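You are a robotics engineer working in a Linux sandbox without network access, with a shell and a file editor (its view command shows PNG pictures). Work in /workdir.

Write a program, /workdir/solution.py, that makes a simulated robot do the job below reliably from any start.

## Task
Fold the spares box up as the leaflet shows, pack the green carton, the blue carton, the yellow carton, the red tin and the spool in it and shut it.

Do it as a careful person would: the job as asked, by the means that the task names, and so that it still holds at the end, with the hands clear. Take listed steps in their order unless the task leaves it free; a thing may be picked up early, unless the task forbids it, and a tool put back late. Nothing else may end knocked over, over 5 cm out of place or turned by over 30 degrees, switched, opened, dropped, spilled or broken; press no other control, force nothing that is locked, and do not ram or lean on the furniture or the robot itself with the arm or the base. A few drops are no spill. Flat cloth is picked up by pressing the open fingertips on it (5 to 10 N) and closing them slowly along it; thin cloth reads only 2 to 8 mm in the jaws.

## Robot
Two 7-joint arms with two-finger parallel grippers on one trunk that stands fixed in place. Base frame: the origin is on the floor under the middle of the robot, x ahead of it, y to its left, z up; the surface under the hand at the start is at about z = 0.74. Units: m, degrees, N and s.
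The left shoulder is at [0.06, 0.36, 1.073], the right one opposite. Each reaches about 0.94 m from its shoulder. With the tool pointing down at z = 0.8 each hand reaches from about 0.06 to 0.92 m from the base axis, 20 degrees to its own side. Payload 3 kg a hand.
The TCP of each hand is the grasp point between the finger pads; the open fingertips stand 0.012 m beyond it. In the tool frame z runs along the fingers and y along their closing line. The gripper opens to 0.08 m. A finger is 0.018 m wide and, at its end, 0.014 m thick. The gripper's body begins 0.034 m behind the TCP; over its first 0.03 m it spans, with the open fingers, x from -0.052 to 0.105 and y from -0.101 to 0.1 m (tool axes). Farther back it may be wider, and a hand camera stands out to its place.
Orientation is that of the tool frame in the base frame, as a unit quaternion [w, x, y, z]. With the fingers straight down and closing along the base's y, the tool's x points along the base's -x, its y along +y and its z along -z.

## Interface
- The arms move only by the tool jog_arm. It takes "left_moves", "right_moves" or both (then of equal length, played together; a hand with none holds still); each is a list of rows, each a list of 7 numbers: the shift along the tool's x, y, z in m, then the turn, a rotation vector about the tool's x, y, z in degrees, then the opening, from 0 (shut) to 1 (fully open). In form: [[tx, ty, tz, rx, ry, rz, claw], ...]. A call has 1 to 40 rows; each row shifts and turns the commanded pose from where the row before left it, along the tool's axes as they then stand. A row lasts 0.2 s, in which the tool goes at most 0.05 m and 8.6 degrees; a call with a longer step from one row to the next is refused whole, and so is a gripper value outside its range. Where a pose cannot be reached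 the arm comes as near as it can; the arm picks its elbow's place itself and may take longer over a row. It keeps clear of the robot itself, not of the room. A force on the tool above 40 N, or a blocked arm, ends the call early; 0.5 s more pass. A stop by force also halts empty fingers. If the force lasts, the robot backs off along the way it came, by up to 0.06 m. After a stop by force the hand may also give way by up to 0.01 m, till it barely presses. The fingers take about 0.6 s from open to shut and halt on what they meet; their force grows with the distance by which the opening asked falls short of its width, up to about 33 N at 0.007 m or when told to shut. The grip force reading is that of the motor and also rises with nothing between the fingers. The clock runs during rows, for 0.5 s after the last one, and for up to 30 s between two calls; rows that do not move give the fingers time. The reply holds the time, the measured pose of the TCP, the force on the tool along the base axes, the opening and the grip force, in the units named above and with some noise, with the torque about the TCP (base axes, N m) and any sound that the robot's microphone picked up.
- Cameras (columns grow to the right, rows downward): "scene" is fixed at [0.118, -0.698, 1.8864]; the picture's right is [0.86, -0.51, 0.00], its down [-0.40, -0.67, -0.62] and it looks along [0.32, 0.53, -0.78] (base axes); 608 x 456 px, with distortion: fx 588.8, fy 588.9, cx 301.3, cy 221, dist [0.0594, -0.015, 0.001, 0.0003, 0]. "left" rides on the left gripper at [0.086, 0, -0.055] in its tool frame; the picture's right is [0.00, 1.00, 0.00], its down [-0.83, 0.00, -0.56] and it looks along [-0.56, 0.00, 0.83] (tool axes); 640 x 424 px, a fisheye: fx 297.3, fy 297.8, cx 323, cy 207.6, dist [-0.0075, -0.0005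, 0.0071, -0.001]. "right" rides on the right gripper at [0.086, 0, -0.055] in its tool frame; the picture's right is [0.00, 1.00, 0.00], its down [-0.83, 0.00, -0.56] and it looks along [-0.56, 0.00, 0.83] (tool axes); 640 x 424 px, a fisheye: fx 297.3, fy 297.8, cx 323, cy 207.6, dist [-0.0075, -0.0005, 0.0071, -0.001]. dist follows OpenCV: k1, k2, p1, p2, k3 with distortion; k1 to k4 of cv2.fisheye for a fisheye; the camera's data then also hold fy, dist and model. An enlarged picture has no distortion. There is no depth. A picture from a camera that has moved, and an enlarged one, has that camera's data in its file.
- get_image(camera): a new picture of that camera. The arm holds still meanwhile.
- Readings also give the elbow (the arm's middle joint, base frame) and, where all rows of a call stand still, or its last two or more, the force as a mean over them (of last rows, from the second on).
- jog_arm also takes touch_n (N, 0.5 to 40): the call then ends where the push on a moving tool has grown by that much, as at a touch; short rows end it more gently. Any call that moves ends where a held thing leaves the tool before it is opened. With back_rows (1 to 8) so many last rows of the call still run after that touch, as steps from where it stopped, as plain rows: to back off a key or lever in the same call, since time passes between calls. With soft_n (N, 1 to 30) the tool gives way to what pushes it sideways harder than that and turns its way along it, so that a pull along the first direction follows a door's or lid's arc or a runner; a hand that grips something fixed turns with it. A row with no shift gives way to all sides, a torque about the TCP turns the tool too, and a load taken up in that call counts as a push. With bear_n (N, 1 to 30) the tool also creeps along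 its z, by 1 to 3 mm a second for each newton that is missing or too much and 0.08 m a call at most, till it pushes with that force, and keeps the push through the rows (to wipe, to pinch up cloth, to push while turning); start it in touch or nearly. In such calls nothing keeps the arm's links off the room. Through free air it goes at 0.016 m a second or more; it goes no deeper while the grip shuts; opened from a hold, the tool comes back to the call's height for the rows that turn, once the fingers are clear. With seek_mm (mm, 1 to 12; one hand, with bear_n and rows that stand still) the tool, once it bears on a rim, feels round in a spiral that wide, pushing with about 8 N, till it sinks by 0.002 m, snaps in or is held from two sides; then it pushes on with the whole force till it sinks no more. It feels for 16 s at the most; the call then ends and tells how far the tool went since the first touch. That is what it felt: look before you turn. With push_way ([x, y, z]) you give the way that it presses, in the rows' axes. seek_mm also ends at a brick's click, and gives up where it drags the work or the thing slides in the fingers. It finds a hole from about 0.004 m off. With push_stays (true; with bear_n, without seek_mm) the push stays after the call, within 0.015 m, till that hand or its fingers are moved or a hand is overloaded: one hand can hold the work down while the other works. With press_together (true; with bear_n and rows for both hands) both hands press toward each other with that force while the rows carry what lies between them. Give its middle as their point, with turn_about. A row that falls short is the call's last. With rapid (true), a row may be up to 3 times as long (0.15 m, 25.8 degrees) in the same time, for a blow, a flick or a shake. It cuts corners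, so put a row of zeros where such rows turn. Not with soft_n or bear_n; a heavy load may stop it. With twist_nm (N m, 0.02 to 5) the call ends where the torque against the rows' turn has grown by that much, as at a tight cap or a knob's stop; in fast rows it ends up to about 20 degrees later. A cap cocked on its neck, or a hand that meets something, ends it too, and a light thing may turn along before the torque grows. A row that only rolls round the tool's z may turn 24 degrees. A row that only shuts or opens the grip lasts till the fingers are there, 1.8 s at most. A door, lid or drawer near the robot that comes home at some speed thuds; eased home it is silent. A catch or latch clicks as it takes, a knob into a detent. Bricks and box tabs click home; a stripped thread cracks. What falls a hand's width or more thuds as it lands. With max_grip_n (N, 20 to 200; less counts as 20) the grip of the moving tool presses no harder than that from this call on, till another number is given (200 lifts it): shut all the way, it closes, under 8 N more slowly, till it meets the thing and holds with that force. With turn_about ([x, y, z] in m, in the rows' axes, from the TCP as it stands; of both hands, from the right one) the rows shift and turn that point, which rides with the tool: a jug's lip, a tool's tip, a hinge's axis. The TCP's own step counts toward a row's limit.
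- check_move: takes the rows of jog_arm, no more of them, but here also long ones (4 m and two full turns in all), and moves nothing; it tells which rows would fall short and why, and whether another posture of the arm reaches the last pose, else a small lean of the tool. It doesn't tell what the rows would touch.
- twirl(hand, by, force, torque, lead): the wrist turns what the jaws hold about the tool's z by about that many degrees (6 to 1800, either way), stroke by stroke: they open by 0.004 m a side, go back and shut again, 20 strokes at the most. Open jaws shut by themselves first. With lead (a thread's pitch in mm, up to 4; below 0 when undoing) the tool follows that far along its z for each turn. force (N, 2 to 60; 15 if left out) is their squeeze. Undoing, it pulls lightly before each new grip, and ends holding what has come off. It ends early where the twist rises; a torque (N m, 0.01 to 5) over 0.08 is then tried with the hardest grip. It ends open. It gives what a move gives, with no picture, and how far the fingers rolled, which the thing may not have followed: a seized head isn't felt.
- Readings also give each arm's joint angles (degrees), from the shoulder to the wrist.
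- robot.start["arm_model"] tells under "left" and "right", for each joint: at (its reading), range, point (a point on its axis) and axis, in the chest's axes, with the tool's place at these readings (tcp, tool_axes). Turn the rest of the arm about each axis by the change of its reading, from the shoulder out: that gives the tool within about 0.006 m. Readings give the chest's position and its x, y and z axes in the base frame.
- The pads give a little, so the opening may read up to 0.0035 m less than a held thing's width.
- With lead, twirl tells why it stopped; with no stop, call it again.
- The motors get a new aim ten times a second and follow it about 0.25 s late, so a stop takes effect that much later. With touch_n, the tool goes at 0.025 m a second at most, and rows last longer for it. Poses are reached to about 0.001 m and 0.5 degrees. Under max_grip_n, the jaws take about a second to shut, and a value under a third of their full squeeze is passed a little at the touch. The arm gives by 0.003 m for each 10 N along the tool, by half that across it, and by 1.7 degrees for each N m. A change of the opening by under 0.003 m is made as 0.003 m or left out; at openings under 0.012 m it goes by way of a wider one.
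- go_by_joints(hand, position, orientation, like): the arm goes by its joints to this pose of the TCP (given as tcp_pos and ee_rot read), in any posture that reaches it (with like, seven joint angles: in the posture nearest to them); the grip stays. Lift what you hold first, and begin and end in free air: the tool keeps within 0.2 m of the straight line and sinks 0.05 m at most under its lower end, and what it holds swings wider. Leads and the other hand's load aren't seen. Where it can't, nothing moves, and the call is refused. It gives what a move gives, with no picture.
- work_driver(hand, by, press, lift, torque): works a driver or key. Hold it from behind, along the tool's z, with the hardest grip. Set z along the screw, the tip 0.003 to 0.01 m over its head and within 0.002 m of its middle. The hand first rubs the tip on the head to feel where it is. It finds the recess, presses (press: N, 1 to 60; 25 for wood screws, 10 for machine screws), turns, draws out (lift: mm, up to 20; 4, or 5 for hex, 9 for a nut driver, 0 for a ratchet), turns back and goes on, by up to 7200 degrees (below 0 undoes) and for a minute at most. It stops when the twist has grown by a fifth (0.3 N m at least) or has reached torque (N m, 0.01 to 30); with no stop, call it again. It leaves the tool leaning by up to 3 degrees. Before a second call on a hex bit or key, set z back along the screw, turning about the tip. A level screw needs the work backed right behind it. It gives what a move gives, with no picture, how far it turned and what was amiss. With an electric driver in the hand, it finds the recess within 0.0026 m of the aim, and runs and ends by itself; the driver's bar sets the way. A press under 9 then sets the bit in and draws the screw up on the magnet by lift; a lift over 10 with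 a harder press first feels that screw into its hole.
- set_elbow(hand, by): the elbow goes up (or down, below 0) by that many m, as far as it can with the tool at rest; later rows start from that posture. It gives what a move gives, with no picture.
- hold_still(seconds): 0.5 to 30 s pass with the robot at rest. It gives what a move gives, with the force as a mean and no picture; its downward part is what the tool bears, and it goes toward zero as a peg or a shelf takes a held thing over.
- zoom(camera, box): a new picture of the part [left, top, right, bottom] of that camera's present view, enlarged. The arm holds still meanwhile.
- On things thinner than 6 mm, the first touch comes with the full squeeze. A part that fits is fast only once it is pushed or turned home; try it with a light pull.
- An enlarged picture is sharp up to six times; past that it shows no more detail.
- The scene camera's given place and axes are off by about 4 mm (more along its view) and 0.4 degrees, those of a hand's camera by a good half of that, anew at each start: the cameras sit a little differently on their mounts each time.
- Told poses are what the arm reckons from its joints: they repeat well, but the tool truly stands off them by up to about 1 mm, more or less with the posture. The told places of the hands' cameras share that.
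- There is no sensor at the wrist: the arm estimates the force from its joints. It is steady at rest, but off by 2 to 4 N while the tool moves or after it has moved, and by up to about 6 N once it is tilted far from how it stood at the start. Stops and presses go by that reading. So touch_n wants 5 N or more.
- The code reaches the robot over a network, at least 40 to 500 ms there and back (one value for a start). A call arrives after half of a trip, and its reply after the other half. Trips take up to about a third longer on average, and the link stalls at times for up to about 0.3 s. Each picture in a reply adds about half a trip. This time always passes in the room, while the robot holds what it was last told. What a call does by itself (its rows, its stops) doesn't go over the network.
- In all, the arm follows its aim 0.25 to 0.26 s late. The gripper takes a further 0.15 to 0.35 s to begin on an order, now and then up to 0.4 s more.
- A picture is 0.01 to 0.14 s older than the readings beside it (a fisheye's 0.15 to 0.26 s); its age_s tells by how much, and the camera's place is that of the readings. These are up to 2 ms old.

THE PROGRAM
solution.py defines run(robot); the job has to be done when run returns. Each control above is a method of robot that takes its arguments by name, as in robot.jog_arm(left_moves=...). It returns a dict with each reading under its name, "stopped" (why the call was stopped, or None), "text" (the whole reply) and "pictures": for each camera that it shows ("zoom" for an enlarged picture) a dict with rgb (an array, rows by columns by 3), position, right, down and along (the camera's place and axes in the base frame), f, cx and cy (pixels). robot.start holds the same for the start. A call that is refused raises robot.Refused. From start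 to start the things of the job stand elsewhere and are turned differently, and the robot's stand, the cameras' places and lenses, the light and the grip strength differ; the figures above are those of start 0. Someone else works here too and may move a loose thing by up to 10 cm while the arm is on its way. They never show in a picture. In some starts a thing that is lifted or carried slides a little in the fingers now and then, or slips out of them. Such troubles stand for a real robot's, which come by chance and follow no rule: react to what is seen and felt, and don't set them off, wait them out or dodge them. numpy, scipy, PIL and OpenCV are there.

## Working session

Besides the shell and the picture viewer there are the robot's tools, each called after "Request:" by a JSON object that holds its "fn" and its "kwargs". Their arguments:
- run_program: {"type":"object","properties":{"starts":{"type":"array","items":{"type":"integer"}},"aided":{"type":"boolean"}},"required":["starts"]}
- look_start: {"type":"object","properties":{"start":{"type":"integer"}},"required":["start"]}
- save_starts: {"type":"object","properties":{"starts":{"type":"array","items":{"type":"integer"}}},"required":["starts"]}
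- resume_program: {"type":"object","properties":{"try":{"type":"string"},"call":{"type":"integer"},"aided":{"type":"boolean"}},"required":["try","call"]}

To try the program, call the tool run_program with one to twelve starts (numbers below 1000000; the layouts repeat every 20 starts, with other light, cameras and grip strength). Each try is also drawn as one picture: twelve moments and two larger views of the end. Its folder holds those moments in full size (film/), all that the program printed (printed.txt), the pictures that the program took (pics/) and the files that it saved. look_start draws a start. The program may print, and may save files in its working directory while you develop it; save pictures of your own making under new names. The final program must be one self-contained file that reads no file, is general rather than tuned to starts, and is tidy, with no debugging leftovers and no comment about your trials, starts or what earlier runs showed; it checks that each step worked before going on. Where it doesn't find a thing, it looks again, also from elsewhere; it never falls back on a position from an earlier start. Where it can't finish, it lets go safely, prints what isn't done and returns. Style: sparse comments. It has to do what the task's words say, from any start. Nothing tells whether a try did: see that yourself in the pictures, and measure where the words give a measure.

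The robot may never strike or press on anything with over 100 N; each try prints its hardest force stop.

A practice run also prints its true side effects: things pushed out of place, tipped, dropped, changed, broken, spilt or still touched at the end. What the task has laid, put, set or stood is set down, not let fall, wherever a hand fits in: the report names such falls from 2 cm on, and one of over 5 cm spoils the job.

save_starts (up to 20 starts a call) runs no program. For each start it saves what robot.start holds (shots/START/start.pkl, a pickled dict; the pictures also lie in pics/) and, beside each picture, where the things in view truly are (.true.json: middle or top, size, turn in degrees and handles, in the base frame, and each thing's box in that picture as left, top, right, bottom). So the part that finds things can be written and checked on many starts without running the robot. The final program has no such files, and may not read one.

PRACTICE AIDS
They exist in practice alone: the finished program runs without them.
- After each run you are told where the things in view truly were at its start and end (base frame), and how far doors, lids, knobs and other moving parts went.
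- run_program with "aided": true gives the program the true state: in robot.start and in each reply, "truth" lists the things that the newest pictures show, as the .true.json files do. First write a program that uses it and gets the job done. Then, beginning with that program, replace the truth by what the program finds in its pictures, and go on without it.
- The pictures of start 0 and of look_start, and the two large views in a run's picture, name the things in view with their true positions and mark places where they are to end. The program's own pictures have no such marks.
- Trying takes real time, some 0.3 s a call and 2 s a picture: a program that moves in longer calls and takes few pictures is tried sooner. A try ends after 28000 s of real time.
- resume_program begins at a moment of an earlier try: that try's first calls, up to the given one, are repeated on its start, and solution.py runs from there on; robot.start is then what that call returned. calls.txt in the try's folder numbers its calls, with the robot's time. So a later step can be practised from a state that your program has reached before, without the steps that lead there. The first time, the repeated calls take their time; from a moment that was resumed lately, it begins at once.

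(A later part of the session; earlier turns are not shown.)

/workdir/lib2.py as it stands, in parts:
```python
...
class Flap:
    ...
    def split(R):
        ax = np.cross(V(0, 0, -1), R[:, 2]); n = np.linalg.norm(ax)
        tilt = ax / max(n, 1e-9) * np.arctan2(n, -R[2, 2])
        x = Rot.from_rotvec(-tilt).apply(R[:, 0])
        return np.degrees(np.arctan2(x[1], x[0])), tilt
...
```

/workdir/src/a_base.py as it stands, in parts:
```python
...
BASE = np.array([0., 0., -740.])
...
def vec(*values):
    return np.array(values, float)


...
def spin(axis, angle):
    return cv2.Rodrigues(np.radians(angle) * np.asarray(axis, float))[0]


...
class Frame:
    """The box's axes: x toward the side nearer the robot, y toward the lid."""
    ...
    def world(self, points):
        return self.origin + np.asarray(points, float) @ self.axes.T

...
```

Request:
{"fn": "run_program", "kwargs": {"starts": [21,22,26,29,30,33,34,36,37,39], "aided": true}}

```text
start 21: the program ran to its end; ended at 14 s after 12 calls; force stops 0; side effects: none; picture: runs/050_start21/film.png
truly, at the start (base frame, m): spares box middle [0.69, -0.07, 0.741], turned -178.0 degrees; green carton middle [0.586, 0.39, 0.757], turned 21.0 degrees; spares box inside top [0.69, -0.072, 0.743], turned -178.0 degrees; blue carton middle [0.615, 0.315, 0.757], turned 21.0 degrees; yellow carton middle [0.642, 0.245, 0.756], turned 21.0 degrees; red tin middle [0.635, -0.52, 0.755], turned -149.0 degrees; spool middle [0.583, -0.434, 0.756], turned -149.0 degrees; spares box right lid wing middle [0.594, -0.254, 0.741], turned to 0.0 degrees (shut 90.0, open 0.0); spares box right back ear middle [0.581, -0.165, 0.741], turned to 0.0 degrees (shut 90.0, open 0.0); spares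 box lid middle [0.697, -0.247, 0.741], turned to -0.0 degrees (shut 90.0, open 0.0); spares box lid flap middle [0.7, -0.328, 0.741], turned to 0.0 degrees (shut 90.0, open 0.0); spares box back wall middle [0.693, -0.161, 0.741], turned to -0.0 degrees (shut 90.0, open 0.0); grey spares tray middle [0.613, 0.32, 0.747], turned 21.0 degrees; spares box right side middle [0.577, -0.075, 0.741], turned to 0.0 degrees (shut 90.0, open 0.0); black spares tray middle [0.609, -0.477, 0.747], turned -149.0 degrees; spares box left lid wing middle [0.8, -0.245, 0.741], turned to 0.0 degrees (shut 90.0, open 0.0)
truly, at the end (base frame, m): spares box middle [0.69, -0.07, 0.741], turned -178.0 degrees; green carton middle [0.586, 0.39, 0.757], turned 21.0 degrees; spares box inside top [0.69, -0.072, 0.743], turned -178.0 degrees; blue carton middle [0.615, 0.315, 0.757], turned 21.0 degrees; yellow carton middle [0.642, 0.245, 0.756], turned 21.0 degrees; red tin middle [0.635, -0.52, 0.755], turned -149.0 degrees; spool middle [0.583, -0.434, 0.756], turned -149.0 degrees; spares box front wall middle [0.686, 0.02, 0.741], turned to -0.0 degrees (shut 90.0, open 0.0); spares box wall top middle [0.685, 0.045, 0.741], turned to -0.0 degrees (shut 90.0, open 0.0); spares box lid middle [0.697, -0.247, 0.741], turned to -0.0 degrees (shut 90.0, open 0.0); spares box inner wall middle [0.684, 0.07, 0.741], turned to -0.0 degrees (shut 90.0, open 0.0); spares box right lid wing middle [0.594, -0.254, 0.741], turned to 0.0 degrees (shut 90.0, open 0.0); spares box right front ear middle [0.573, 0.018, 0.741], turned to -0.0 degrees (shut 90.0, open 0.0); spares box lid flap middle [0.7, -0.328, 0.741], turned to 0.0 degrees (shut 90.0, open 0.0); spares box back wall middle [0.693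, -0.161, 0.741], turned to -0.0 degrees (shut 90.0, open 0.0); spares box right back ear middle [0.581, -0.165, 0.741], turned to 0.0 degrees (shut 90.0, open 0.0)
truly, parts that move: spares box right lid wing turns from 90 (shut) to 0 (open) degrees: 0 at the start, 0 to 0 on the way, 0 at the end; spares box right back ear turns from 90 (shut) to 0 (open) degrees: 0 at the start, 0 to 0 on the way, 0 at the end; spares box lid turns from 90 (shut) to 0 (open) degrees: -0 at the start, -0 to -0 on the way, -0 at the end; spares box lid flap turns from 90 (shut) to 0 (open) degrees: 0 at the start, 0 to 0 on the way, 0 at the end; spares box back wall turns from 90 (shut) to 0 (open) degrees: -0 at the start, -0 to -0 on the way, -0 at the end; spares box right side turns from 90 (shut) to 0 (open) degrees: 0 at the start, 0 to 0 on the way, 0 at the end; spares box left lid wing turns from 90 (shut) to 0 (open) degrees: 0 at the start, 0 to 0 on the way, 0 at the end; spares box inner wall turns from 90 (shut) to 0 (open) degrees: -0 at the start, -0 to -0 on the way, -0 at the end

start 22: the program ran to its end; ended at 17 s after 12 calls; force stops 0; side effects: none; picture: runs/050_start22/film.png
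truly, at the start (base frame, m): spares box middle [0.486, 0.154, 0.741], turned 174.0 degrees; green carton middle [0.359, 0.45, 0.757], turned 86.0 degrees; spares box inside top [0.486, 0.152, 0.743], turned 174.0 degrees; blue carton middle [0.439, 0.445, 0.757], turned 86.0 degrees; yellow carton middle [0.514, 0.44, 0.756], turned 86.0 degrees; red tin middle [0.413, -0.313, 0.755], turned 170.0 degrees; spool middle [0.431, -0.214, 0.756], turned 170.0 degrees; grey spares tray middle [0.434, 0.445, 0.747], turned 86.0 degrees; spares box inner wall middle [0.5, 0.293, 0.741], turned to -0.0 degrees (shut 90.0, open 0.0); spares box wall top middle [0.498, 0.269, 0.741], turned to -0.0 degrees (shut 90.0, open 0.0); spares box right front ear middle [0.383, 0.258, 0.741], turned to -0.0 degrees (shut 90.0, open 0.0); spares box front wall middle [0.495, 0.244, 0.741], turned to -0.0 degrees (shut 90.0, open 0.0); spares box left front ear middle [0.608, 0.235, 0.741], turned to -0.0 degrees (shut 90.0, open 0.0); spares box right side middle [0.373, 0.165, 0.741], turned to 0.0 degrees (shut 90.0, open 0.0); spares box left lid wing middle [0.57, -0.035, 0.741], turned to 0.0 degrees (shut 90.0, open 0.0); spares box lid middle [0.468, -0.022, 0.741], turned to -0.0 degrees (shut 90.0, open 0.0)
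truly, at the end (base frame, m): spares box middle [0.486, 0.154, 0.741], turned 174.0 degrees; green carton middle [0.359, 0.45, 0.757], turned 86.0 degrees; spares box inside top [0.486, 0.152, 0.743], turned 174.0 degrees; blue carton middle [0.439, 0.445, 0.757], turned 86.0 degrees; yellow carton middle [0.514, 0.44, 0.756], turned 86.0 degrees; red tin middle [0.413, -0.313, 0.755], turned 170.0 degrees; spool middle [0.431, -0.214, 0.756], turned 170.0 degrees; spares box lid middle [0.468, -0.022, 0.741], turned to -0.0 degrees (shut 90.0, open 0.0); spares box front wall middle [0.495, 0.244, 0.741], turned to -0.0 degrees (shut 90.0, open 0.0); spares box wall top middle [0.498, 0.269, 0.741], turned to -0.0 degrees (shut 90.0, open 0.0); spares box right front ear middle [0.383, 0.258, 0.741], turned to -0.0 degrees (shut 90.0, open 0.0); spares box inner wall middle [0.5, 0.293, 0.741], turned to -0.0 degrees (shut 90.0, open 0.0); spares box lid flap middle [0.46, -0.102, 0.741], turned to 0.0 degrees (shut 90.0, open 0.0); spares box right lid wing middle [0.365, -0.014, 0.741], turned to 0.0 degrees (shut 90.0, open 0.0); spares box back wall middle [0.477, 0.064, 0.741], turned to -0.0 degrees (shut 90.0, open 0.0); spares box right side middle [0.373, 0.165, 0.741], turned to 0.0 degrees (shut 90.0, open 0.0)
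truly, parts that move: spares box inner wall turns from 90 (shut) to 0 (open) degrees: -0 at the start, -0 to -0 on the way, -0 at the end; spares box wall top turns from 90 (shut) to 0 (open) degrees: -0 at the start, -0 to -0 on the way, -0 at the end; spares box right front ear turns from 90 (shut) to 0 (open) degrees: -0 at the start, -0 to -0 on the way, -0 at the end; spares box front wall turns from 90 (shut) to 0 (open) degrees: -0 at the start, -0 to -0 on the way, -0 at the end; spares box left front ear turns from 90 (shut) to 0 (open) degrees: -0 at the start, -0 to -0 on the way, -0 at the end; spares box right side turns from 90 (shut) to 0 (open) degrees: 0 at the start, 0 to 0 on the way, 0 at the end; spares box left lid wing turns from 90 (shut) to 0 (open) degrees: 0 at the start, 0 to 0 on the way, 0 at the end; spares box lid turns from 90 (shut) to 0 (open) degrees: -0 at the start, -0 to -0 on the way, -0 at the end

start 26: the program ran to its end; ended at 21 s after 12 calls; force stops 0; side effects: none; picture: runs/050_start26/film.png
truly, at the start (base frame, m): spares box middle [0.597, -0.031, 0.741], turned 148.0 degrees; green carton middle [0.631, 0.254, 0.757], turned -99.0 degrees; spares box inside top [0.597, -0.032, 0.743], turned 148.0 degrees; blue carton middle [0.552, 0.267, 0.757], turned -99.0 degrees; yellow carton middle [0.478, 0.28, 0.756], turned -99.0 degrees; red tin middle [0.62, -0.474, 0.755], turned 101.0 degrees; spool middle [0.718, -0.455, 0.756], turned 101.0 degrees; spares box lid flap middle [0.461, -0.249, 0.741], turned to 0.0 degrees (shut 90.0, open 0.0); spares box lid middle [0.504, -0.18, 0.741], turned to -0.0 degrees (shut 90.0, open 0.0); spares box left lid wing middle [0.59,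 -0.237, 0.741], turned to 0.0 degrees (shut 90.0, open 0.0); spares box right lid wing middle [0.415, -0.128, 0.741], turned to 0.0 degrees (shut 90.0, open 0.0); spares box right front ear middle [0.551, 0.108, 0.741], turned to -0.0 degrees (shut 90.0, open 0.0); spares box back wall middle [0.549, -0.108, 0.741], turned to -0.0 degrees (shut 90.0, open 0.0); grey spares tray middle [0.557, 0.267, 0.747], turned -99.0 degrees; spares box inner wall middle [0.672, 0.088, 0.741], turned to -0.0 degrees (shut 90.0, open 0.0); spares box wall top middle [0.659, 0.067, 0.741], turned to -0.0 degrees (shut 90.0, open 0.0)
truly, at the end (base frame, m): spares box middle [0.597, -0.031, 0.741], turned 148.0 degrees; green carton middle [0.631, 0.254, 0.757], turned -99.0 degrees; spares box inside top [0.597, -0.032, 0.743], turned 148.0 degrees; blue carton middle [0.552, 0.267, 0.757], turned -99.0 degrees; yellow carton middle [0.478, 0.28, 0.756], turned -99.0 degrees; red tin middle [0.62, -0.474, 0.755], turned 101.0 degrees; spool middle [0.718, -0.455, 0.756], turned 101.0 degrees; spares box right front ear middle [0.551, 0.108, 0.741], turned to -0.0 degrees (shut 90.0, open 0.0); spares box lid middle [0.504, -0.18, 0.741], turned to -0.0 degrees (shut 90.0, open 0.0); spares box right side middle [0.501, 0.029, 0.741], turned to 0.0 degrees (shut 90.0, open 0.0); spares box left lid wing middle [0.59, -0.237, 0.741], turned to 0.0 degrees (shut 90.0, open 0.0); spares box lid flap middle [0.461, -0.249, 0.741], turned to 0.0 degrees (shut 90.0, open 0.0); spares box back wall middle [0.549, -0.108, 0.741], turned to -0.0 degrees (shut 90.0, open 0.0); spares box front wall middle [0.645, 0.046, 0.741], turned to -0.0 degrees (shut 90.0, open 0.0); spares box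 left back ear middle [0.646, -0.167, 0.741], turned to 0.0 degrees (shut 90.0, open 0.0); spares box wall top middle [0.659, 0.067, 0.741], turned to -0.0 degrees (shut 90.0, open 0.0)
truly, parts that move: spares box lid flap turns from 90 (shut) to 0 (open) degrees: 0 at the start, 0 to 0 on the way, 0 at the end; spares box lid turns from 90 (shut) to 0 (open) degrees: -0 at the start, -0 to -0 on the way, -0 at the end; spares box left lid wing turns from 90 (shut) to 0 (open) degrees: 0 at the start, 0 to 0 on the way, 0 at the end; spares box right lid wing turns from 90 (shut) to 0 (open) degrees: 0 at the start, 0 to 0 on the way, 0 at the end; spares box right front ear turns from 90 (shut) to 0 (open) degrees: -0 at the start, -0 to -0 on the way, -0 at the end; spares box back wall turns from 90 (shut) to 0 (open) degrees: -0 at the start, -0 to -0 on the way, -0 at the end; spares box inner wall turns from 90 (shut) to 0 (open) degrees: -0 at the start, -0 to -0 on the way, -0 at the end; spares box wall top turns from 90 (shut) to 0 (open) degrees: -0 at the start, -0 to -0 on the way, -0 at the end

start 29: the program ran to its end; ended at 17 s after 12 calls; force stops 0; side effects: none; picture: runs/050_start29/film.png
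truly, at the start (base frame, m): spares box middle [0.661, 0.05, 0.741], turned 179.0 degrees; green carton middle [0.774, 0.349, 0.757], turned -175.0 degrees; spares box inside top [0.661, 0.049, 0.743], turned 179.0 degrees; blue carton middle [0.768, 0.429, 0.757], turned -175.0 degrees; yellow carton middle [0.761, 0.503, 0.756], turned -175.0 degrees; red tin middle [0.688, -0.319, 0.755], turned -89.0 degrees; spool middle [0.588, -0.321, 0.756], turned -89.0 degrees; spares box lid middle [0.658, -0.126, 0.741], turned to -0.0 degrees (shut 90.0, open 0.0); spares box lid flap middle [0.657, -0.207, 0.741], turned to 0.0 degrees (shut 90.0, open 0.0); spares box right lid wing middle [0.555, -0.127, 0.741], turned to 0.0 degrees (shut 90.0, open 0.0); spares box back wall middle [0.66, -0.04, 0.741], turned to -0.0 degrees (shut 90.0, open 0.0); spares box left lid wing middle [0.761, -0.13, 0.741], turned to 0.0 degrees (shut 90.0, open 0.0); spares box right back ear middle [0.547, -0.038, 0.741], turned to 0.0 degrees (shut 90.0, open 0.0); spares box left back ear middle [0.773, -0.041, 0.741], turned to 0.0 degrees (shut 90.0, open 0.0); black spares tray middle [0.638, -0.32, 0.747], turned -89.0 degrees; spares box right side middle [0.548, 0.052, 0.741], turned to 0.0 degrees (shut 90.0, open 0.0)
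truly, at the end (base frame, m): spares box middle [0.661, 0.05, 0.741], turned 179.0 degrees; green carton middle [0.774, 0.349, 0.757], turned -175.0 degrees; spares box inside top [0.661, 0.049, 0.743], turned 179.0 degrees; blue carton middle [0.768, 0.429, 0.757], turned -175.0 degrees; yellow carton middle [0.761, 0.503, 0.756], turned -175.0 degrees; red tin middle [0.688, -0.319, 0.755], turned -89.0 degrees; spool middle [0.588, -0.321, 0.756], turned -89.0 degrees; spares box lid middle [0.658, -0.126, 0.741], turned to -0.0 degrees (shut 90.0, open 0.0); spares box front wall middle [0.663, 0.141, 0.741], turned to -0.0 degrees (shut 90.0, open 0.0); spares box wall top middle [0.663, 0.166, 0.741], turned to -0.0 degrees (shut 90.0, open 0.0); spares box inner wall middle [0.663, 0.191, 0.741], turned to -0.0 degrees (shut 90.0, open 0.0); spares box right lid wing middle [0.555, -0.127, 0.741], turned to 0.0 degrees (shut 90.0, open 0.0); spares box right front ear middle [0.55, 0.145, 0.741], turned to -0.0 degrees (shut 90.0, open 0.0); spares box lid flap middle [0.657, -0.207, 0.741], turned to 0.0 degrees (shut 90.0, open 0.0); spares box back wall middle [0.66, -0.04, 0.741], turned to -0.0 degrees (shut 90.0, open 0.0); spares box right back ear middle [0.547, -0.038, 0.741], turned to 0.0 degrees (shut 90.0, open 0.0)
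truly, parts that move: spares box lid turns from 90 (shut) to 0 (open) degrees: -0 at the start, -0 to -0 on the way, -0 at the end; spares box lid flap turns from 90 (shut) to 0 (open) degrees: 0 at the start, 0 to 0 on the way, 0 at the end; spares box right lid wing turns from 90 (shut) to 0 (open) degrees: 0 at the start, 0 to 0 on the way, 0 at the end; spares box back wall turns from 90 (shut) to 0 (open) degrees: -0 at the start, -0 to -0 on the way, -0 at the end; spares box left lid wing turns from 90 (shut) to 0 (open) degrees: 0 at the start, 0 to 0 on the way, 0 at the end; spares box right back ear turns from 90 (shut) to 0 (open) degrees: 0 at the start, 0 to 0 on the way, 0 at the end; spares box left back ear turns from 90 (shut) to 0 (open) degrees: 0 at the start, 0 to 0 on the way, 0 at the end; spares box right side turns from 90 (shut) to 0 (open) degrees: 0 at the start, 0 to 0 on the way, 0 at the end

start 30: the program ran to its end; ended at 15 s after 12 calls; force stops 0; side effects: none; picture: runs/050_start30/film.png
truly, at the start (base frame, m): spares box middle [0.493, 0.06, 0.741], turned -176.0 degrees; green carton middle [0.513, 0.329, 0.757], turned 101.0 degrees; spares box inside top [0.493, 0.058, 0.743], turned -176.0 degrees; blue carton middle [0.592, 0.344, 0.757], turned 101.0 degrees; yellow carton middle [0.665, 0.359, 0.756], turned 101.0 degrees; red tin middle [0.542, -0.342, 0.755], turned -91.0 degrees; spool middle [0.442, -0.341, 0.756], turned -91.0 degrees; grey spares tray middle [0.587, 0.343, 0.747], turned 101.0 degrees; spares box left lid wing middle [0.609, -0.111, 0.741], turned to 0.0 degrees (shut 90.0, open 0.0); spares box lid flap middle [0.512, -0.197, 0.741], turned to 0.0 degrees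 (shut 90.0, open 0.0); spares box lid middle [0.506, -0.116, 0.741], turned to -0.0 degrees (shut 90.0, open 0.0); spares box left front ear middle [0.599, 0.161, 0.741], turned to -0.0 degrees (shut 90.0, open 0.0); spares box inner wall middle [0.482, 0.2, 0.741], turned to -0.0 degrees (shut 90.0, open 0.0); black spares tray middle [0.492, -0.342, 0.747], turned -91.0 degrees; spares box left back ear middle [0.612, -0.021, 0.741], turned to 0.0 degrees (shut 90.0, open 0.0); spares box wall top middle [0.484, 0.175, 0.741], turned to -0.0 degrees (shut 90.0, open 0.0)
truly, at the end (base frame, m): spares box middle [0.493, 0.06, 0.741], turned -176.0 degrees; green carton middle [0.513, 0.329, 0.757], turned 101.0 degrees; spares box inside top [0.493, 0.058, 0.743], turned -176.0 degrees; blue carton middle [0.592, 0.344, 0.757], turned 101.0 degrees; yellow carton middle [0.665, 0.359, 0.756], turned 101.0 degrees; red tin middle [0.542, -0.342, 0.755], turned -91.0 degrees; spool middle [0.442, -0.341, 0.756], turned -91.0 degrees; spares box front wall middle [0.486, 0.151, 0.741], turned to -0.0 degrees (shut 90.0, open 0.0); spares box wall top middle [0.484, 0.175, 0.741], turned to -0.0 degrees (shut 90.0, open 0.0); spares box inner wall middle [0.482, 0.2, 0.741], turned to -0.0 degrees (shut 90.0, open 0.0); spares box lid middle [0.506, -0.116, 0.741], turned to -0.0 degrees (shut 90.0, open 0.0); spares box right lid wing middle [0.403, -0.126, 0.741], turned to 0.0 degrees (shut 90.0, open 0.0); spares box right front ear middle [0.373, 0.144, 0.741], turned to -0.0 degrees (shut 90.0, open 0.0); spares box lid flap middle [0.512, -0.197, 0.741], turned to 0.0 degrees (shut 90.0, open 0.0); spares box back wall middle [0.5, -0.031, 0.741], turned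 to -0.0 degrees (shut 90.0, open 0.0); spares box right back ear middle [0.387, -0.038, 0.741], turned to 0.0 degrees (shut 90.0, open 0.0)
truly, parts that move: spares box left lid wing turns from 90 (shut) to 0 (open) degrees: 0 at the start, 0 to 0 on the way, 0 at the end; spares box lid flap turns from 90 (shut) to 0 (open) degrees: 0 at the start, 0 to 0 on the way, 0 at the end; spares box lid turns from 90 (shut) to 0 (open) degrees: -0 at the start, -0 to -0 on the way, -0 at the end; spares box left front ear turns from 90 (shut) to 0 (open) degrees: -0 at the start, -0 to -0 on the way, -0 at the end; spares box inner wall turns from 90 (shut) to 0 (open) degrees: -0 at the start, -0 to -0 on the way, -0 at the end; spares box left back ear turns from 90 (shut) to 0 (open) degrees: 0 at the start, 0 to 0 on the way, 0 at the end; spares box wall top turns from 90 (shut) to 0 (open) degrees: -0 at the start, -0 to -0 on the way, -0 at the end; spares box right front ear turns from 90 (shut) to 0 (open) degrees: -0 at the start, -0 to -0 on the way, -0 at the end

start 33: the program ran to its end; ended at 15 s after 12 calls; force stops 0; side effects: none; picture: runs/050_start33/film.png
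truly, at the start (base frame, m): spares box middle [0.438, 0.039, 0.741], turned 173.0 degrees; green carton middle [0.6, 0.333, 0.757], turned -159.0 degrees; spares box inside top [0.438, 0.038, 0.743], turned 173.0 degrees; blue carton middle [0.572, 0.408, 0.757], turned -159.0 degrees; yellow carton middle [0.545, 0.478, 0.756], turned -159.0 degrees; red tin middle [0.608, -0.343, 0.755], turned -89.0 degrees; spool middle [0.508, -0.345, 0.756], turned -89.0 degrees; spares box inner wall middle [0.456, 0.178, 0.741], turned to -0.0 degrees (shut 90.0, open 0.0); spares box wall top middle [0.453, 0.154, 0.741], turned to -0.0 degrees (shut 90.0, open 0.0); spares box front wall middle [0.45, 0.13, 0.741], turned to -0.0 degrees (shut 90.0, open 0.0); grey spares tray middle [0.574, 0.403, 0.747], turned -159.0 degrees; spares box right front ear middle [0.338, 0.146, 0.741], turned to -0.0 degrees (shut 90.0, open 0.0); spares box left front ear middle [0.562, 0.118, 0.741], turned to -0.0 degrees (shut 90.0, open 0.0); spares box left lid wing middle [0.519, -0.151, 0.741], turned to 0.0 degrees (shut 90.0, open 0.0); spares box left back ear middle [0.539, -0.064, 0.741], turned to 0.0 degrees (shut 90.0, open 0.0); spares box right side middle [0.326, 0.053, 0.741], turned to 0.0 degrees (shut 90.0, open 0.0)
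truly, at the end (base frame, m): spares box middle [0.438, 0.039, 0.741], turned 173.0 degrees; green carton middle [0.6, 0.333, 0.757], turned -159.0 degrees; spares box inside top [0.438, 0.038, 0.743], turned 173.0 degrees; blue carton middle [0.572, 0.408, 0.757], turned -159.0 degrees; yellow carton middle [0.545, 0.478, 0.756], turned -159.0 degrees; red tin middle [0.608, -0.343, 0.755], turned -89.0 degrees; spool middle [0.508, -0.345, 0.756], turned -89.0 degrees; spares box lid middle [0.417, -0.135, 0.741], turned to -0.0 degrees (shut 90.0, open 0.0); spares box right front ear middle [0.338, 0.146, 0.741], turned to -0.0 degrees (shut 90.0, open 0.0); spares box front wall middle [0.45, 0.13, 0.741], turned to -0.0 degrees (shut 90.0, open 0.0); spares box wall top middle [0.453, 0.154, 0.741], turned to -0.0 degrees (shut 90.0, open 0.0); spares box inner wall middle [0.456, 0.178, 0.741], turned to -0.0 degrees (shut 90.0, open 0.0); spares box lid flap middle [0.407, -0.216, 0.741], turned to 0.0 degrees (shut 90.0, open 0.0); spares box right lid wing middle [0.314, -0.125, 0.741], turned to 0.0 degrees (shut 90.0, open 0.0); spares box back wall middle [0.427, -0.051, 0.741], turned to -0.0 degrees (shut 90.0, open 0.0); spares box right side middle [0.326, 0.053, 0.741], turned to 0.0 degrees (shut 90.0, open 0.0)
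truly, parts that move: spares box inner wall turns from 90 (shut) to 0 (open) degrees: -0 at the start, -0 to -0 on the way, -0 at the end; spares box wall top turns from 90 (shut) to 0 (open) degrees: -0 at the start, -0 to -0 on the way, -0 at the end; spares box front wall turns from 90 (shut) to 0 (open) degrees: -0 at the start, -0 to -0 on the way, -0 at the end; spares box right front ear turns from 90 (shut) to 0 (open) degrees: -0 at the start, -0 to -0 on the way, -0 at the end; spares box left front ear turns from 90 (shut) to 0 (open) degrees: -0 at the start, -0 to -0 on the way, -0 at the end; spares box left lid wing turns from 90 (shut) to 0 (open) degrees: 0 at the start, 0 to 0 on the way, 0 at the end; spares box left back ear turns from 90 (shut) to 0 (open) degrees: 0 at the start, 0 to 0 on the way, 0 at the end; spares box right side turns from 90 (shut) to 0 (open) degrees: 0 at the start, 0 to 0 on the way, 0 at the end

start 34: the program ran to its end; ended at 16 s after 12 calls; force stops 0; side effects: none; picture: runs/050_start34/film.png
truly, at the start (base frame, m): spares box middle [0.552, 0.031, 0.741], turned -176.0 degrees; green carton middle [0.607, 0.334, 0.757], turned 175.0 degrees; spares box inside top [0.552, 0.029, 0.743], turned -176.0 degrees; blue carton middle [0.615, 0.414, 0.757], turned 175.0 degrees; yellow carton middle [0.621, 0.489, 0.756], turned 175.0 degrees; red tin middle [0.495, -0.45, 0.755], turned 170.0 degrees; spool middle [0.513, -0.351, 0.756], turned 170.0 degrees; grey spares tray middle [0.614, 0.409, 0.747], turned 175.0 degrees; spares box lid flap middle [0.571, -0.226, 0.741], turned to 0.0 degrees (shut 90.0, open 0.0); spares box lid middle [0.565, -0.145, 0.741], turned to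 -0.0 degrees (shut 90.0, open 0.0); spares box inner wall middle [0.542, 0.17, 0.741], turned to -0.0 degrees (shut 90.0, open 0.0); spares box right lid wing middle [0.462, -0.155, 0.741], turned to 0.0 degrees (shut 90.0, open 0.0); spares box wall top middle [0.544, 0.146, 0.741], turned to -0.0 degrees (shut 90.0, open 0.0); spares box left lid wing middle [0.668, -0.14, 0.741], turned to 0.0 degrees (shut 90.0, open 0.0); spares box back wall middle [0.559, -0.06, 0.741], turned to -0.0 degrees (shut 90.0, open 0.0); spares box left front ear middle [0.658, 0.131, 0.741], turned to -0.0 degrees (shut 90.0, open 0.0)
truly, at the end (base frame, m): spares box middle [0.552, 0.031, 0.741], turned -176.0 degrees; green carton middle [0.607, 0.334, 0.757], turned 175.0 degrees; spares box inside top [0.552, 0.029, 0.743], turned -176.0 degrees; blue carton middle [0.615, 0.414, 0.757], turned 175.0 degrees; yellow carton middle [0.621, 0.489, 0.756], turned 175.0 degrees; red tin middle [0.495, -0.45, 0.755], turned 170.0 degrees; spool middle [0.513, -0.351, 0.756], turned 170.0 degrees; spares box front wall middle [0.545, 0.121, 0.741], turned to -0.0 degrees (shut 90.0, open 0.0); spares box wall top middle [0.544, 0.146, 0.741], turned to -0.0 degrees (shut 90.0, open 0.0); spares box inner wall middle [0.542, 0.17, 0.741], turned to -0.0 degrees (shut 90.0, open 0.0); spares box lid middle [0.565, -0.145, 0.741], turned to -0.0 degrees (shut 90.0, open 0.0); spares box right lid wing middle [0.462, -0.155, 0.741], turned to 0.0 degrees (shut 90.0, open 0.0); spares box right front ear middle [0.433, 0.115, 0.741], turned to -0.0 degrees (shut 90.0, open 0.0); spares box lid flap middle [0.571, -0.226, 0.741], turned to 0.0 degrees (shut 90.0, open 0.0); spares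 box back wall middle [0.559, -0.06, 0.741], turned to -0.0 degrees (shut 90.0, open 0.0); spares box right back ear middle [0.446, -0.067, 0.741], turned to 0.0 degrees (shut 90.0, open 0.0)
truly, parts that move: spares box lid flap turns from 90 (shut) to 0 (open) degrees: 0 at the start, 0 to 0 on the way, 0 at the end; spares box lid turns from 90 (shut) to 0 (open) degrees: -0 at the start, -0 to -0 on the way, -0 at the end; spares box inner wall turns from 90 (shut) to 0 (open) degrees: -0 at the start, -0 to -0 on the way, -0 at the end; spares box right lid wing turns from 90 (shut) to 0 (open) degrees: 0 at the start, 0 to 0 on the way, 0 at the end; spares box wall top turns from 90 (shut) to 0 (open) degrees: -0 at the start, -0 to -0 on the way, -0 at the end; spares box left lid wing turns from 90 (shut) to 0 (open) degrees: 0 at the start, 0 to 0 on the way, 0 at the end; spares box back wall turns from 90 (shut) to 0 (open) degrees: -0 at the start, -0 to -0 on the way, -0 at the end; spares box left front ear turns from 90 (shut) to 0 (open) degrees: -0 at the start, -0 to -0 on the way, -0 at the end

start 36: the program ran to its end; ended at 16 s after 12 calls; force stops 0; side effects: none; picture: runs/050_start36/film.png
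truly, at the start (base frame, m): spares box middle [0.488, 0.143, 0.741], turned -173.0 degrees; green carton middle [0.415, 0.556, 0.757], turned 47.0 degrees; spares box inside top [0.488, 0.141, 0.743], turned -173.0 degrees; blue carton middle [0.473, 0.501, 0.757], turned 47.0 degrees; yellow carton middle [0.528, 0.45, 0.756], turned 47.0 degrees; red tin middle [0.479, -0.348, 0.755], turned -166.0 degrees; spool middle [0.455, -0.251, 0.756], turned -166.0 degrees; spares box left lid wing middle [0.614, -0.021, 0.741], turned to 0.0 degrees (shut 90.0, open 0.0); spares box lid middle [0.511, -0.032, 0.741], turned to -0.0 degrees (shut 90.0, open 0.0); spares box leaflet middle [0.808, 0.058, 0.873], turned -89.0 degrees; spares box left back ear middle [0.612, 0.068, 0.741], turned to 0.0 degrees (shut 90.0, open 0.0); spares box lid flap middle [0.521, -0.112, 0.741], turned to 0.0 degrees (shut 90.0, open 0.0); spares box back wall middle [0.5, 0.053, 0.741], turned to -0.0 degrees (shut 90.0, open 0.0); grey spares tray middle [0.47, 0.505, 0.747], turned 47.0 degrees; spares box left side middle [0.6, 0.158, 0.741], turned to 0.0 degrees (shut 90.0, open 0.0); spares box right lid wing middle [0.409, -0.048, 0.741], turned to 0.0 degrees (shut 90.0, open 0.0)
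truly, at the end (base frame, m): spares box middle [0.488, 0.143, 0.741], turned -173.0 degrees; green carton middle [0.415, 0.556, 0.757], turned 47.0 degrees; spares box inside top [0.488, 0.141, 0.743], turned -173.0 degrees; blue carton middle [0.473, 0.501, 0.757], turned 47.0 degrees; yellow carton middle [0.528, 0.45, 0.756], turned 47.0 degrees; red tin middle [0.479, -0.348, 0.755], turned -166.0 degrees; spool middle [0.455, -0.251, 0.756], turned -166.0 degrees; spares box wall top middle [0.473, 0.258, 0.741], turned to -0.0 degrees (shut 90.0, open 0.0); spares box front wall middle [0.476, 0.233, 0.741], turned to -0.0 degrees (shut 90.0, open 0.0); spares box right lid wing middle [0.409, -0.048, 0.741], turned to 0.0 degrees (shut 90.0, open 0.0); spares box inner wall middle [0.47, 0.282, 0.741], turned to -0.0 degrees (shut 90.0, open 0.0); spares box lid middle [0.511, -0.032, 0.741], turned to -0.0 degrees (shut 90.0, open 0.0); spares box right front ear middle [0.364, 0.221, 0.741], turned to -0.0 degrees (shut 90.0, open 0.0); spares box right back ear middle [0.388, 0.039, 0.741], turned to 0.0 degrees (shut 90.0, open 0.0); spares box lid flap middle [0.521, -0.112, 0.741], turned to 0.0 degrees (shut 90.0, open 0.0); spares box back wall middle [0.5, 0.053, 0.741], turned to -0.0 degrees (shut 90.0, open 0.0)
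truly, parts that move: spares box left lid wing turns from 90 (shut) to 0 (open) degrees: 0 at the start, 0 to 0 on the way, 0 at the end; spares box lid turns from 90 (shut) to 0 (open) degrees: -0 at the start, -0 to -0 on the way, -0 at the end; spares box left back ear turns from 90 (shut) to 0 (open) degrees: 0 at the start, 0 to 0 on the way, 0 at the end; spares box lid flap turns from 90 (shut) to 0 (open) degrees: 0 at the start, 0 to 0 on the way, 0 at the end; spares box back wall turns from 90 (shut) to 0 (open) degrees: -0 at the start, -0 to -0 on the way, -0 at the end; spares box left side turns from 90 (shut) to 0 (open) degrees: 0 at the start, 0 to 0 on the way, 0 at the end; spares box right lid wing turns from 90 (shut) to 0 (open) degrees: 0 at the start, 0 to 0 on the way, 0 at the end; spares box right front ear turns from 90 (shut) to 0 (open) degrees: -0 at the start, -0 to -0 on the way, -0 at the end

start 37: the program ran to its end; ended at 17 s after 12 calls; force stops 0; side effects: none; picture: runs/050_start37/film.png
truly, at the start (base frame, m): spares box middle [0.598, 0.043, 0.741], turned -152.0 degrees; green carton middle [0.48, 0.426, 0.757], turned 83.0 degrees; spares box inside top [0.599, 0.042, 0.743], turned -152.0 degrees; blue carton middle [0.559, 0.416, 0.757], turned 83.0 degrees; yellow carton middle [0.634, 0.406, 0.756], turned 83.0 degrees; red tin middle [0.521, -0.347, 0.755], turned -3.0 degrees; spool middle [0.516, -0.447, 0.756], turned -3.0 degrees; spares box right lid wing middle [0.591, -0.163, 0.741], turned to 0.0 degrees (shut 90.0, open 0.0); spares box right back ear middle [0.54, -0.089, 0.741], turned to 0.0 degrees (shut 90.0, open 0.0); spares box lid middle [0.681, -0.113,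 0.741], turned to -0.0 degrees (shut 90.0, open 0.0); spares box lid flap middle [0.718, -0.184, 0.741], turned to 0.0 degrees (shut 90.0, open 0.0); spares box left front ear middle [0.654, 0.178, 0.741], turned to -0.0 degrees (shut 90.0, open 0.0); spares box back wall middle [0.64, -0.037, 0.741], turned to -0.0 degrees (shut 90.0, open 0.0); grey spares tray middle [0.555, 0.416, 0.747], turned 83.0 degrees; spares box inner wall middle [0.532, 0.167, 0.741], turned to -0.0 degrees (shut 90.0, open 0.0); spares box wall top middle [0.544, 0.145, 0.741], turned to -0.0 degrees (shut 90.0, open 0.0)
truly, at the end (base frame, m): spares box middle [0.598, 0.043, 0.741], turned -152.0 degrees; green carton middle [0.48, 0.426, 0.757], turned 83.0 degrees; spares box inside top [0.599, 0.042, 0.743], turned -152.0 degrees; blue carton middle [0.559, 0.416, 0.757], turned 83.0 degrees; yellow carton middle [0.634, 0.406, 0.756], turned 83.0 degrees; red tin middle [0.521, -0.347, 0.755], turned -3.0 degrees; spool middle [0.516, -0.447, 0.756], turned -3.0 degrees; spares box right lid wing middle [0.591, -0.163, 0.741], turned to 0.0 degrees (shut 90.0, open 0.0); spares box wall top middle [0.544, 0.145, 0.741], turned to -0.0 degrees (shut 90.0, open 0.0); spares box front wall middle [0.555, 0.123, 0.741], turned to -0.0 degrees (shut 90.0, open 0.0); spares box inner wall middle [0.532, 0.167, 0.741], turned to -0.0 degrees (shut 90.0, open 0.0); spares box right back ear middle [0.54, -0.089, 0.741], turned to 0.0 degrees (shut 90.0, open 0.0); spares box left front ear middle [0.654, 0.178, 0.741], turned to -0.0 degrees (shut 90.0, open 0.0); spares box lid middle [0.681, -0.113, 0.741], turned to -0.0 degrees (shut 90.0, open 0.0); spares box back wall middle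 [0.64, -0.037, 0.741], turned to -0.0 degrees (shut 90.0, open 0.0); spares box left side middle [0.698, 0.096, 0.741], turned to 0.0 degrees (shut 90.0, open 0.0)
truly, parts that move: spares box right lid wing turns from 90 (shut) to 0 (open) degrees: 0 at the start, 0 to 0 on the way, 0 at the end; spares box right back ear turns from 90 (shut) to 0 (open) degrees: 0 at the start, 0 to 0 on the way, 0 at the end; spares box lid turns from 90 (shut) to 0 (open) degrees: -0 at the start, -0 to -0 on the way, -0 at the end; spares box lid flap turns from 90 (shut) to 0 (open) degrees: 0 at the start, 0 to 0 on the way, 0 at the end; spares box left front ear turns from 90 (shut) to 0 (open) degrees: -0 at the start, -0 to -0 on the way, -0 at the end; spares box back wall turns from 90 (shut) to 0 (open) degrees: -0 at the start, -0 to -0 on the way, -0 at the end; spares box inner wall turns from 90 (shut) to 0 (open) degrees: -0 at the start, -0 to -0 on the way, -0 at the end; spares box wall top turns from 90 (shut) to 0 (open) degrees: -0 at the start, -0 to -0 on the way, -0 at the end

start 39: the program ran to its end; ended at 20 s after 12 calls; force stops 0; side effects: none; picture: runs/050_start39/film.png
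truly, at the start (base frame, m): spares box middle [0.566, -0.016, 0.741], turned 155.0 degrees; green carton middle [0.506, 0.415, 0.757], turned 39.0 degrees; spares box inside top [0.565, -0.018, 0.743], turned 155.0 degrees; blue carton middle [0.557, 0.353, 0.757], turned 39.0 degrees; yellow carton middle [0.604, 0.294, 0.756], turned 39.0 degrees; red tin middle [0.456, -0.37, 0.755], turned -11.0 degrees; spool middle [0.437, -0.468, 0.756], turned -11.0 degrees; spares box left lid wing middle [0.582, -0.222, 0.741], turned to 0.0 degrees (shut 90.0, open 0.0); spares box left back ear middle [0.629, -0.146, 0.741], turned to 0.0 degrees (shut 90.0, open 0.0); spares box lid middle [0.49, -0.176, 0.741], turned to -0.0 degrees (shut 90.0, open 0.0); spares box lid flap middle [0.455, -0.249, 0.741], turned to 0.0 degrees (shut 90.0, open 0.0); grey spares tray middle [0.553, 0.356, 0.747], turned 39.0 degrees; spares box back wall middle [0.527, -0.098, 0.741], turned to -0.0 degrees (shut 90.0, open 0.0); spares box inner wall middle [0.626, 0.11, 0.741], turned to -0.0 degrees (shut 90.0, open 0.0); spares box left side middle [0.668, -0.065, 0.741], turned to 0.0 degrees (shut 90.0, open 0.0); black spares tray middle [0.446, -0.419, 0.747], turned -11.0 degrees
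truly, at the end (base frame, m): spares box middle [0.566, -0.016, 0.741], turned 155.0 degrees; green carton middle [0.506, 0.415, 0.757], turned 39.0 degrees; spares box inside top [0.565, -0.018, 0.743], turned 155.0 degrees; blue carton middle [0.557, 0.353, 0.757], turned 39.0 degrees; yellow carton middle [0.604, 0.294, 0.756], turned 39.0 degrees; red tin middle [0.456, -0.37, 0.755], turned -11.0 degrees; spool middle [0.437, -0.468, 0.756], turned -11.0 degrees; spares box lid middle [0.49, -0.176, 0.741], turned to -0.0 degrees (shut 90.0, open 0.0); spares box right front ear middle [0.503, 0.116, 0.741], turned to -0.0 degrees (shut 90.0, open 0.0); spares box right side middle [0.463, 0.032, 0.741], turned to 0.0 degrees (shut 90.0, open 0.0); spares box lid flap middle [0.455, -0.249, 0.741], turned to 0.0 degrees (shut 90.0, open 0.0); spares box left lid wing middle [0.582, -0.222, 0.741], turned to 0.0 degrees (shut 90.0, open 0.0); spares box back wall middle [0.527, -0.098, 0.741], turned to -0.0 degrees (shut 90.0, open 0.0); spares box front wall middle [0.604, 0.066, 0.741], turned to -0.0 degrees (shut 90.0, open 0.0); spares box wall top middle [0.615, 0.088, 0.741], turned to -0.0 degrees (shut 90.0, open 0.0); spares box inner wall middle [0.626, 0.11, 0.741], turned to -0.0 degrees (shut 90.0, open 0.0)
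truly, parts that move: spares box left lid wing turns from 90 (shut) to 0 (open) degrees: 0 at the start, 0 to 0 on the way, 0 at the end; spares box left back ear turns from 90 (shut) to 0 (open) degrees: 0 at the start, 0 to 0 on the way, 0 at the end; spares box lid turns from 90 (shut) to 0 (open) degrees: -0 at the start, -0 to -0 on the way, -0 at the end; spares box lid flap turns from 90 (shut) to 0 (open) degrees: 0 at the start, 0 to 0 on the way, 0 at the end; spares box back wall turns from 90 (shut) to 0 (open) degrees: -0 at the start, -0 to -0 on the way, -0 at the end; spares box inner wall turns from 90 (shut) to 0 (open) degrees: -0 at the start, -0 to -0 on the way, -0 at the end; spares box left side turns from 90 (shut) to 0 (open) degrees: 0 at the start, 0 to 0 on the way, 0 at the end; spares box right lid wing turns from 90 (shut) to 0 (open) degrees: 0 at the start, 0 to 0 on the way, 0 at the end
```

```bash
cd /workdir
cat > src/b_model.py <<'EOF'


CARD = 3.
SIDE_X, WALL_Y, WING_X, LID_Y, FLAP_Y, EAR_Y = 91.5, 69., 86.5, 112., 240., 65.7


def blank_panels():
    """name: (parent, a point of the hinge, the way out from the hinge, outline when flat)"""
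    def both(*half):
        return list(half) + [(-x, y) for x, y in half[::-1]]

    panels = {
        'floor': (None, None, None, both((SIDE_X, -WALL_Y), (SIDE_X, WALL_Y))),
        'front': ('floor', (0, -WALL_Y), (0, -1), both((92, -112), (92, -WALL_Y))),
        'top': ('front', (0, -112), (0, -1), both((88, -119), (88, -112))),
        'inner': ('top', (0, -119), (0, -1),
                  both((33, -159.3), (35, -162.2), (65, -162.2), (67, -159.3), (85.2, -159.3), (88, -119))),
        'back': ('floor', (0, WALL_Y), (0, 1), both((91, WALL_Y), (91, LID_Y))),
        'lid': ('back', (0, LID_Y), (0, 1), both((WING_X, LID_Y), (WING_X, FLAP_Y))),
        'flap': ('lid', (0, FLAP_Y), (0, 1), both((81.5, FLAP_Y), (70, 274)))}
    for name, s in (('near', 1), ('far', -1)):
        for part, parent, hinge, way, outline in (
                ('side', 'floor', (SIDE_X, 0), (1, 0), [(SIDE_X, -EAR_Y), (133.3, -EAR_Y), (133.3, EAR_Y), (SIDE_X, EAR_Y)]),
                ('front ear', name + ' side', (0, -EAR_Y), (0, -1),
                 [(93.5, -121.3), (121.5, -121.3), (131.5, -102), (131.5, -EAR_Y), (93.5, -EAR_Y)]),
                ('back ear', name + ' side', (0, EAR_Y), (0, 1),
                 [(93.5, EAR_Y), (131.5, EAR_Y), (131.5, 96), (121.5, 116.5), (93.5, 116.5)]),
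                ('wing', 'lid', (WING_X, 0), (1, 0),
                 [(WING_X, 119), (100, 127), (112, 140), (120.8, 157), (120.8, 219.5), (WING_X, 232.5)])):
            flip = vec(s, 1)
            panels[f'{name} {part}'] = (parent, hinge * flip, way * flip, (outline * flip)[::s])
    return {name: (p, h, w, np.array(o, float)) for name, (p, h, w, o) in panels.items()}


PANELS = blank_panels()
SLOTS = [((s * 32, -62.75), (s * 68, -62.75)) for s in (1, -1)]


def panel_frames(folds):
    """For each panel the turn and shift that take it from the flat blank into the box's axes."""
    frames = {}
    for name, (parent, hinge, way, _) in PANELS.items():
        if parent is None:
            frames[name] = np.eye(3), np.zeros(3)
            continue
        R, t = frames[parent]
        turn, pivot = spin((way[1], -way[0], 0), folds.get(name, 0)), vec(*hinge, CARD / 2)
        frames[name] = R @ turn, t + R @ (pivot - turn @ pivot)
    return frames


def lifted(points, z):
    points = np.asarray(points, float)
    return np.concatenate([points, np.broadcast_to(z, points.shape[:-1])[..., None]], -1)
EOF
cat > src/c_view.py <<'EOF'


class View:
    """One picture of a hand's camera; `mount` is that camera's own turn and shift."""

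    def __init__(self, hand, picture, mount):
        self.hand, self.picture, self.mount = hand, picture, mount
        self.eye = np.array(picture['position']) * 1000 + BASE
        self.axes = np.array([picture[k] for k in ('right', 'down', 'along')])
        self.log = np.log(picture['rgb'].astype(np.float32) + 6)
        height, width = self.log.shape[:2]
        v, u = np.mgrid[:height, :width]
        u, v = (u - picture['cx']) / picture['f'], (v - picture['cy']) / picture['f']
        fingers = (v > 0.22) & (abs(u) > 0.31) & (abs(u) < 0.42 + 1.5 * (v - 0.22))
        self.clear = ((np.hypot(u, v) < 1.04) & (v < 0.62 - 0.2 * u * u) & ~fingers).astype(np.float32)

    def project(self, points, mount=None):
        mount = self.mount if mount is None else mount
        q = (points - self.eye) @ self.axes.T
        q = q + np.cross(np.radians(mount[:3]), q) + mount[3:]
        p, radius = self.picture, np.hypot(q[..., 0], q[..., 1]) + 1e-9
        angle = np.arctan2(radius, q[..., 2])
        scale = angle * np.polyval([*p['dist'][3::-1], 1], angle ** 2) / radius
        return q[..., :2] * scale[..., None] * (p['f'], p['fy']) + (p['cx'], p['cy'])

    def sees(self, pixels):
        return fetch(self.clear, pixels, cv2.BORDER_CONSTANT) > 0.99


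def fetch(image, pixels, border=cv2.BORDER_REPLICATE):
    """The image's values at fractional pixels."""
    flat = np.asarray(pixels, np.float32).reshape(-1, 2)
    padded = np.zeros((len(flat) // 1024 * 1024 + 1024, 2), np.float32)
    padded[:len(flat)] = flat
    values = cv2.remap(image, padded.reshape(-1, 1024, 2), None, cv2.INTER_LINEAR, borderMode=border)
    return values.reshape(-1, *image.shape[2:])[:len(flat)].reshape(*np.shape(pixels)[:-1], *image.shape[2:])
EOF
cat > tmp/dv.py <<'EOF'
import sys, pickle, glob, os, time
sys.path.insert(0,'/workdir')
def load(*names):
    src=''.join(open(f'/workdir/src/{n}.py').read() for n in names)
    open('/workdir/tmp/_m.py','w').write(src)
    g={}; exec(compile(src,'/workdir/tmp/_m.py','exec'),g); return g
def surveys():
    for f in sorted(glob.glob('/workdir/runs/0[45][09]_start*/data.pkl')):
        D=[d for d in pickle.load(open(f,'rb')) if d['tag']!='z1']
        T={t['name']:t for d in D for t in d['truth']}
        yield f.split('/')[-2][9:], D, T
EOF
cat > tmp/v1.py <<'EOF'
from dv import *
globals().update(load('a_base','b_model','c_view'))
n,D,T=next(surveys())
b=T['spares box']; f=Frame((b['centre'][0]*1000,b['centre'][1]*1000,b['yaw']),1)
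S=2.5; ys,xs=np.meshgrid(np.arange(-180,290,1/S),np.arange(-150,150,1/S))
rows=[]
for d in D[4:6]:
    v=View(d['hand'],d['pic'],np.zeros(6)); px=v.project(f.world(np.stack([xs,ys,0*xs+3],-1)))
    im=fetch(v.log,px); im=im-cv2.GaussianBlur(im,(0,0),40).mean(-1,keepdims=True)
    im=np.clip(128+im*330,0,255)[...,::-1].astype(np.uint8).copy(); im[~v.sees(px)]//=2
    for k,(p,h,w,o) in PANELS.items():
        for q in o: cv2.circle(im,(int((q[1]+180)*S),int((q[0]+150)*S)),2,(255,0,0),-1)
    rows.append(im)
cv2.imwrite('/workdir/tmp/v.png',np.vstack(rows))
EOF
cd tmp && python3 v1.py
```

```text
(no output)
```

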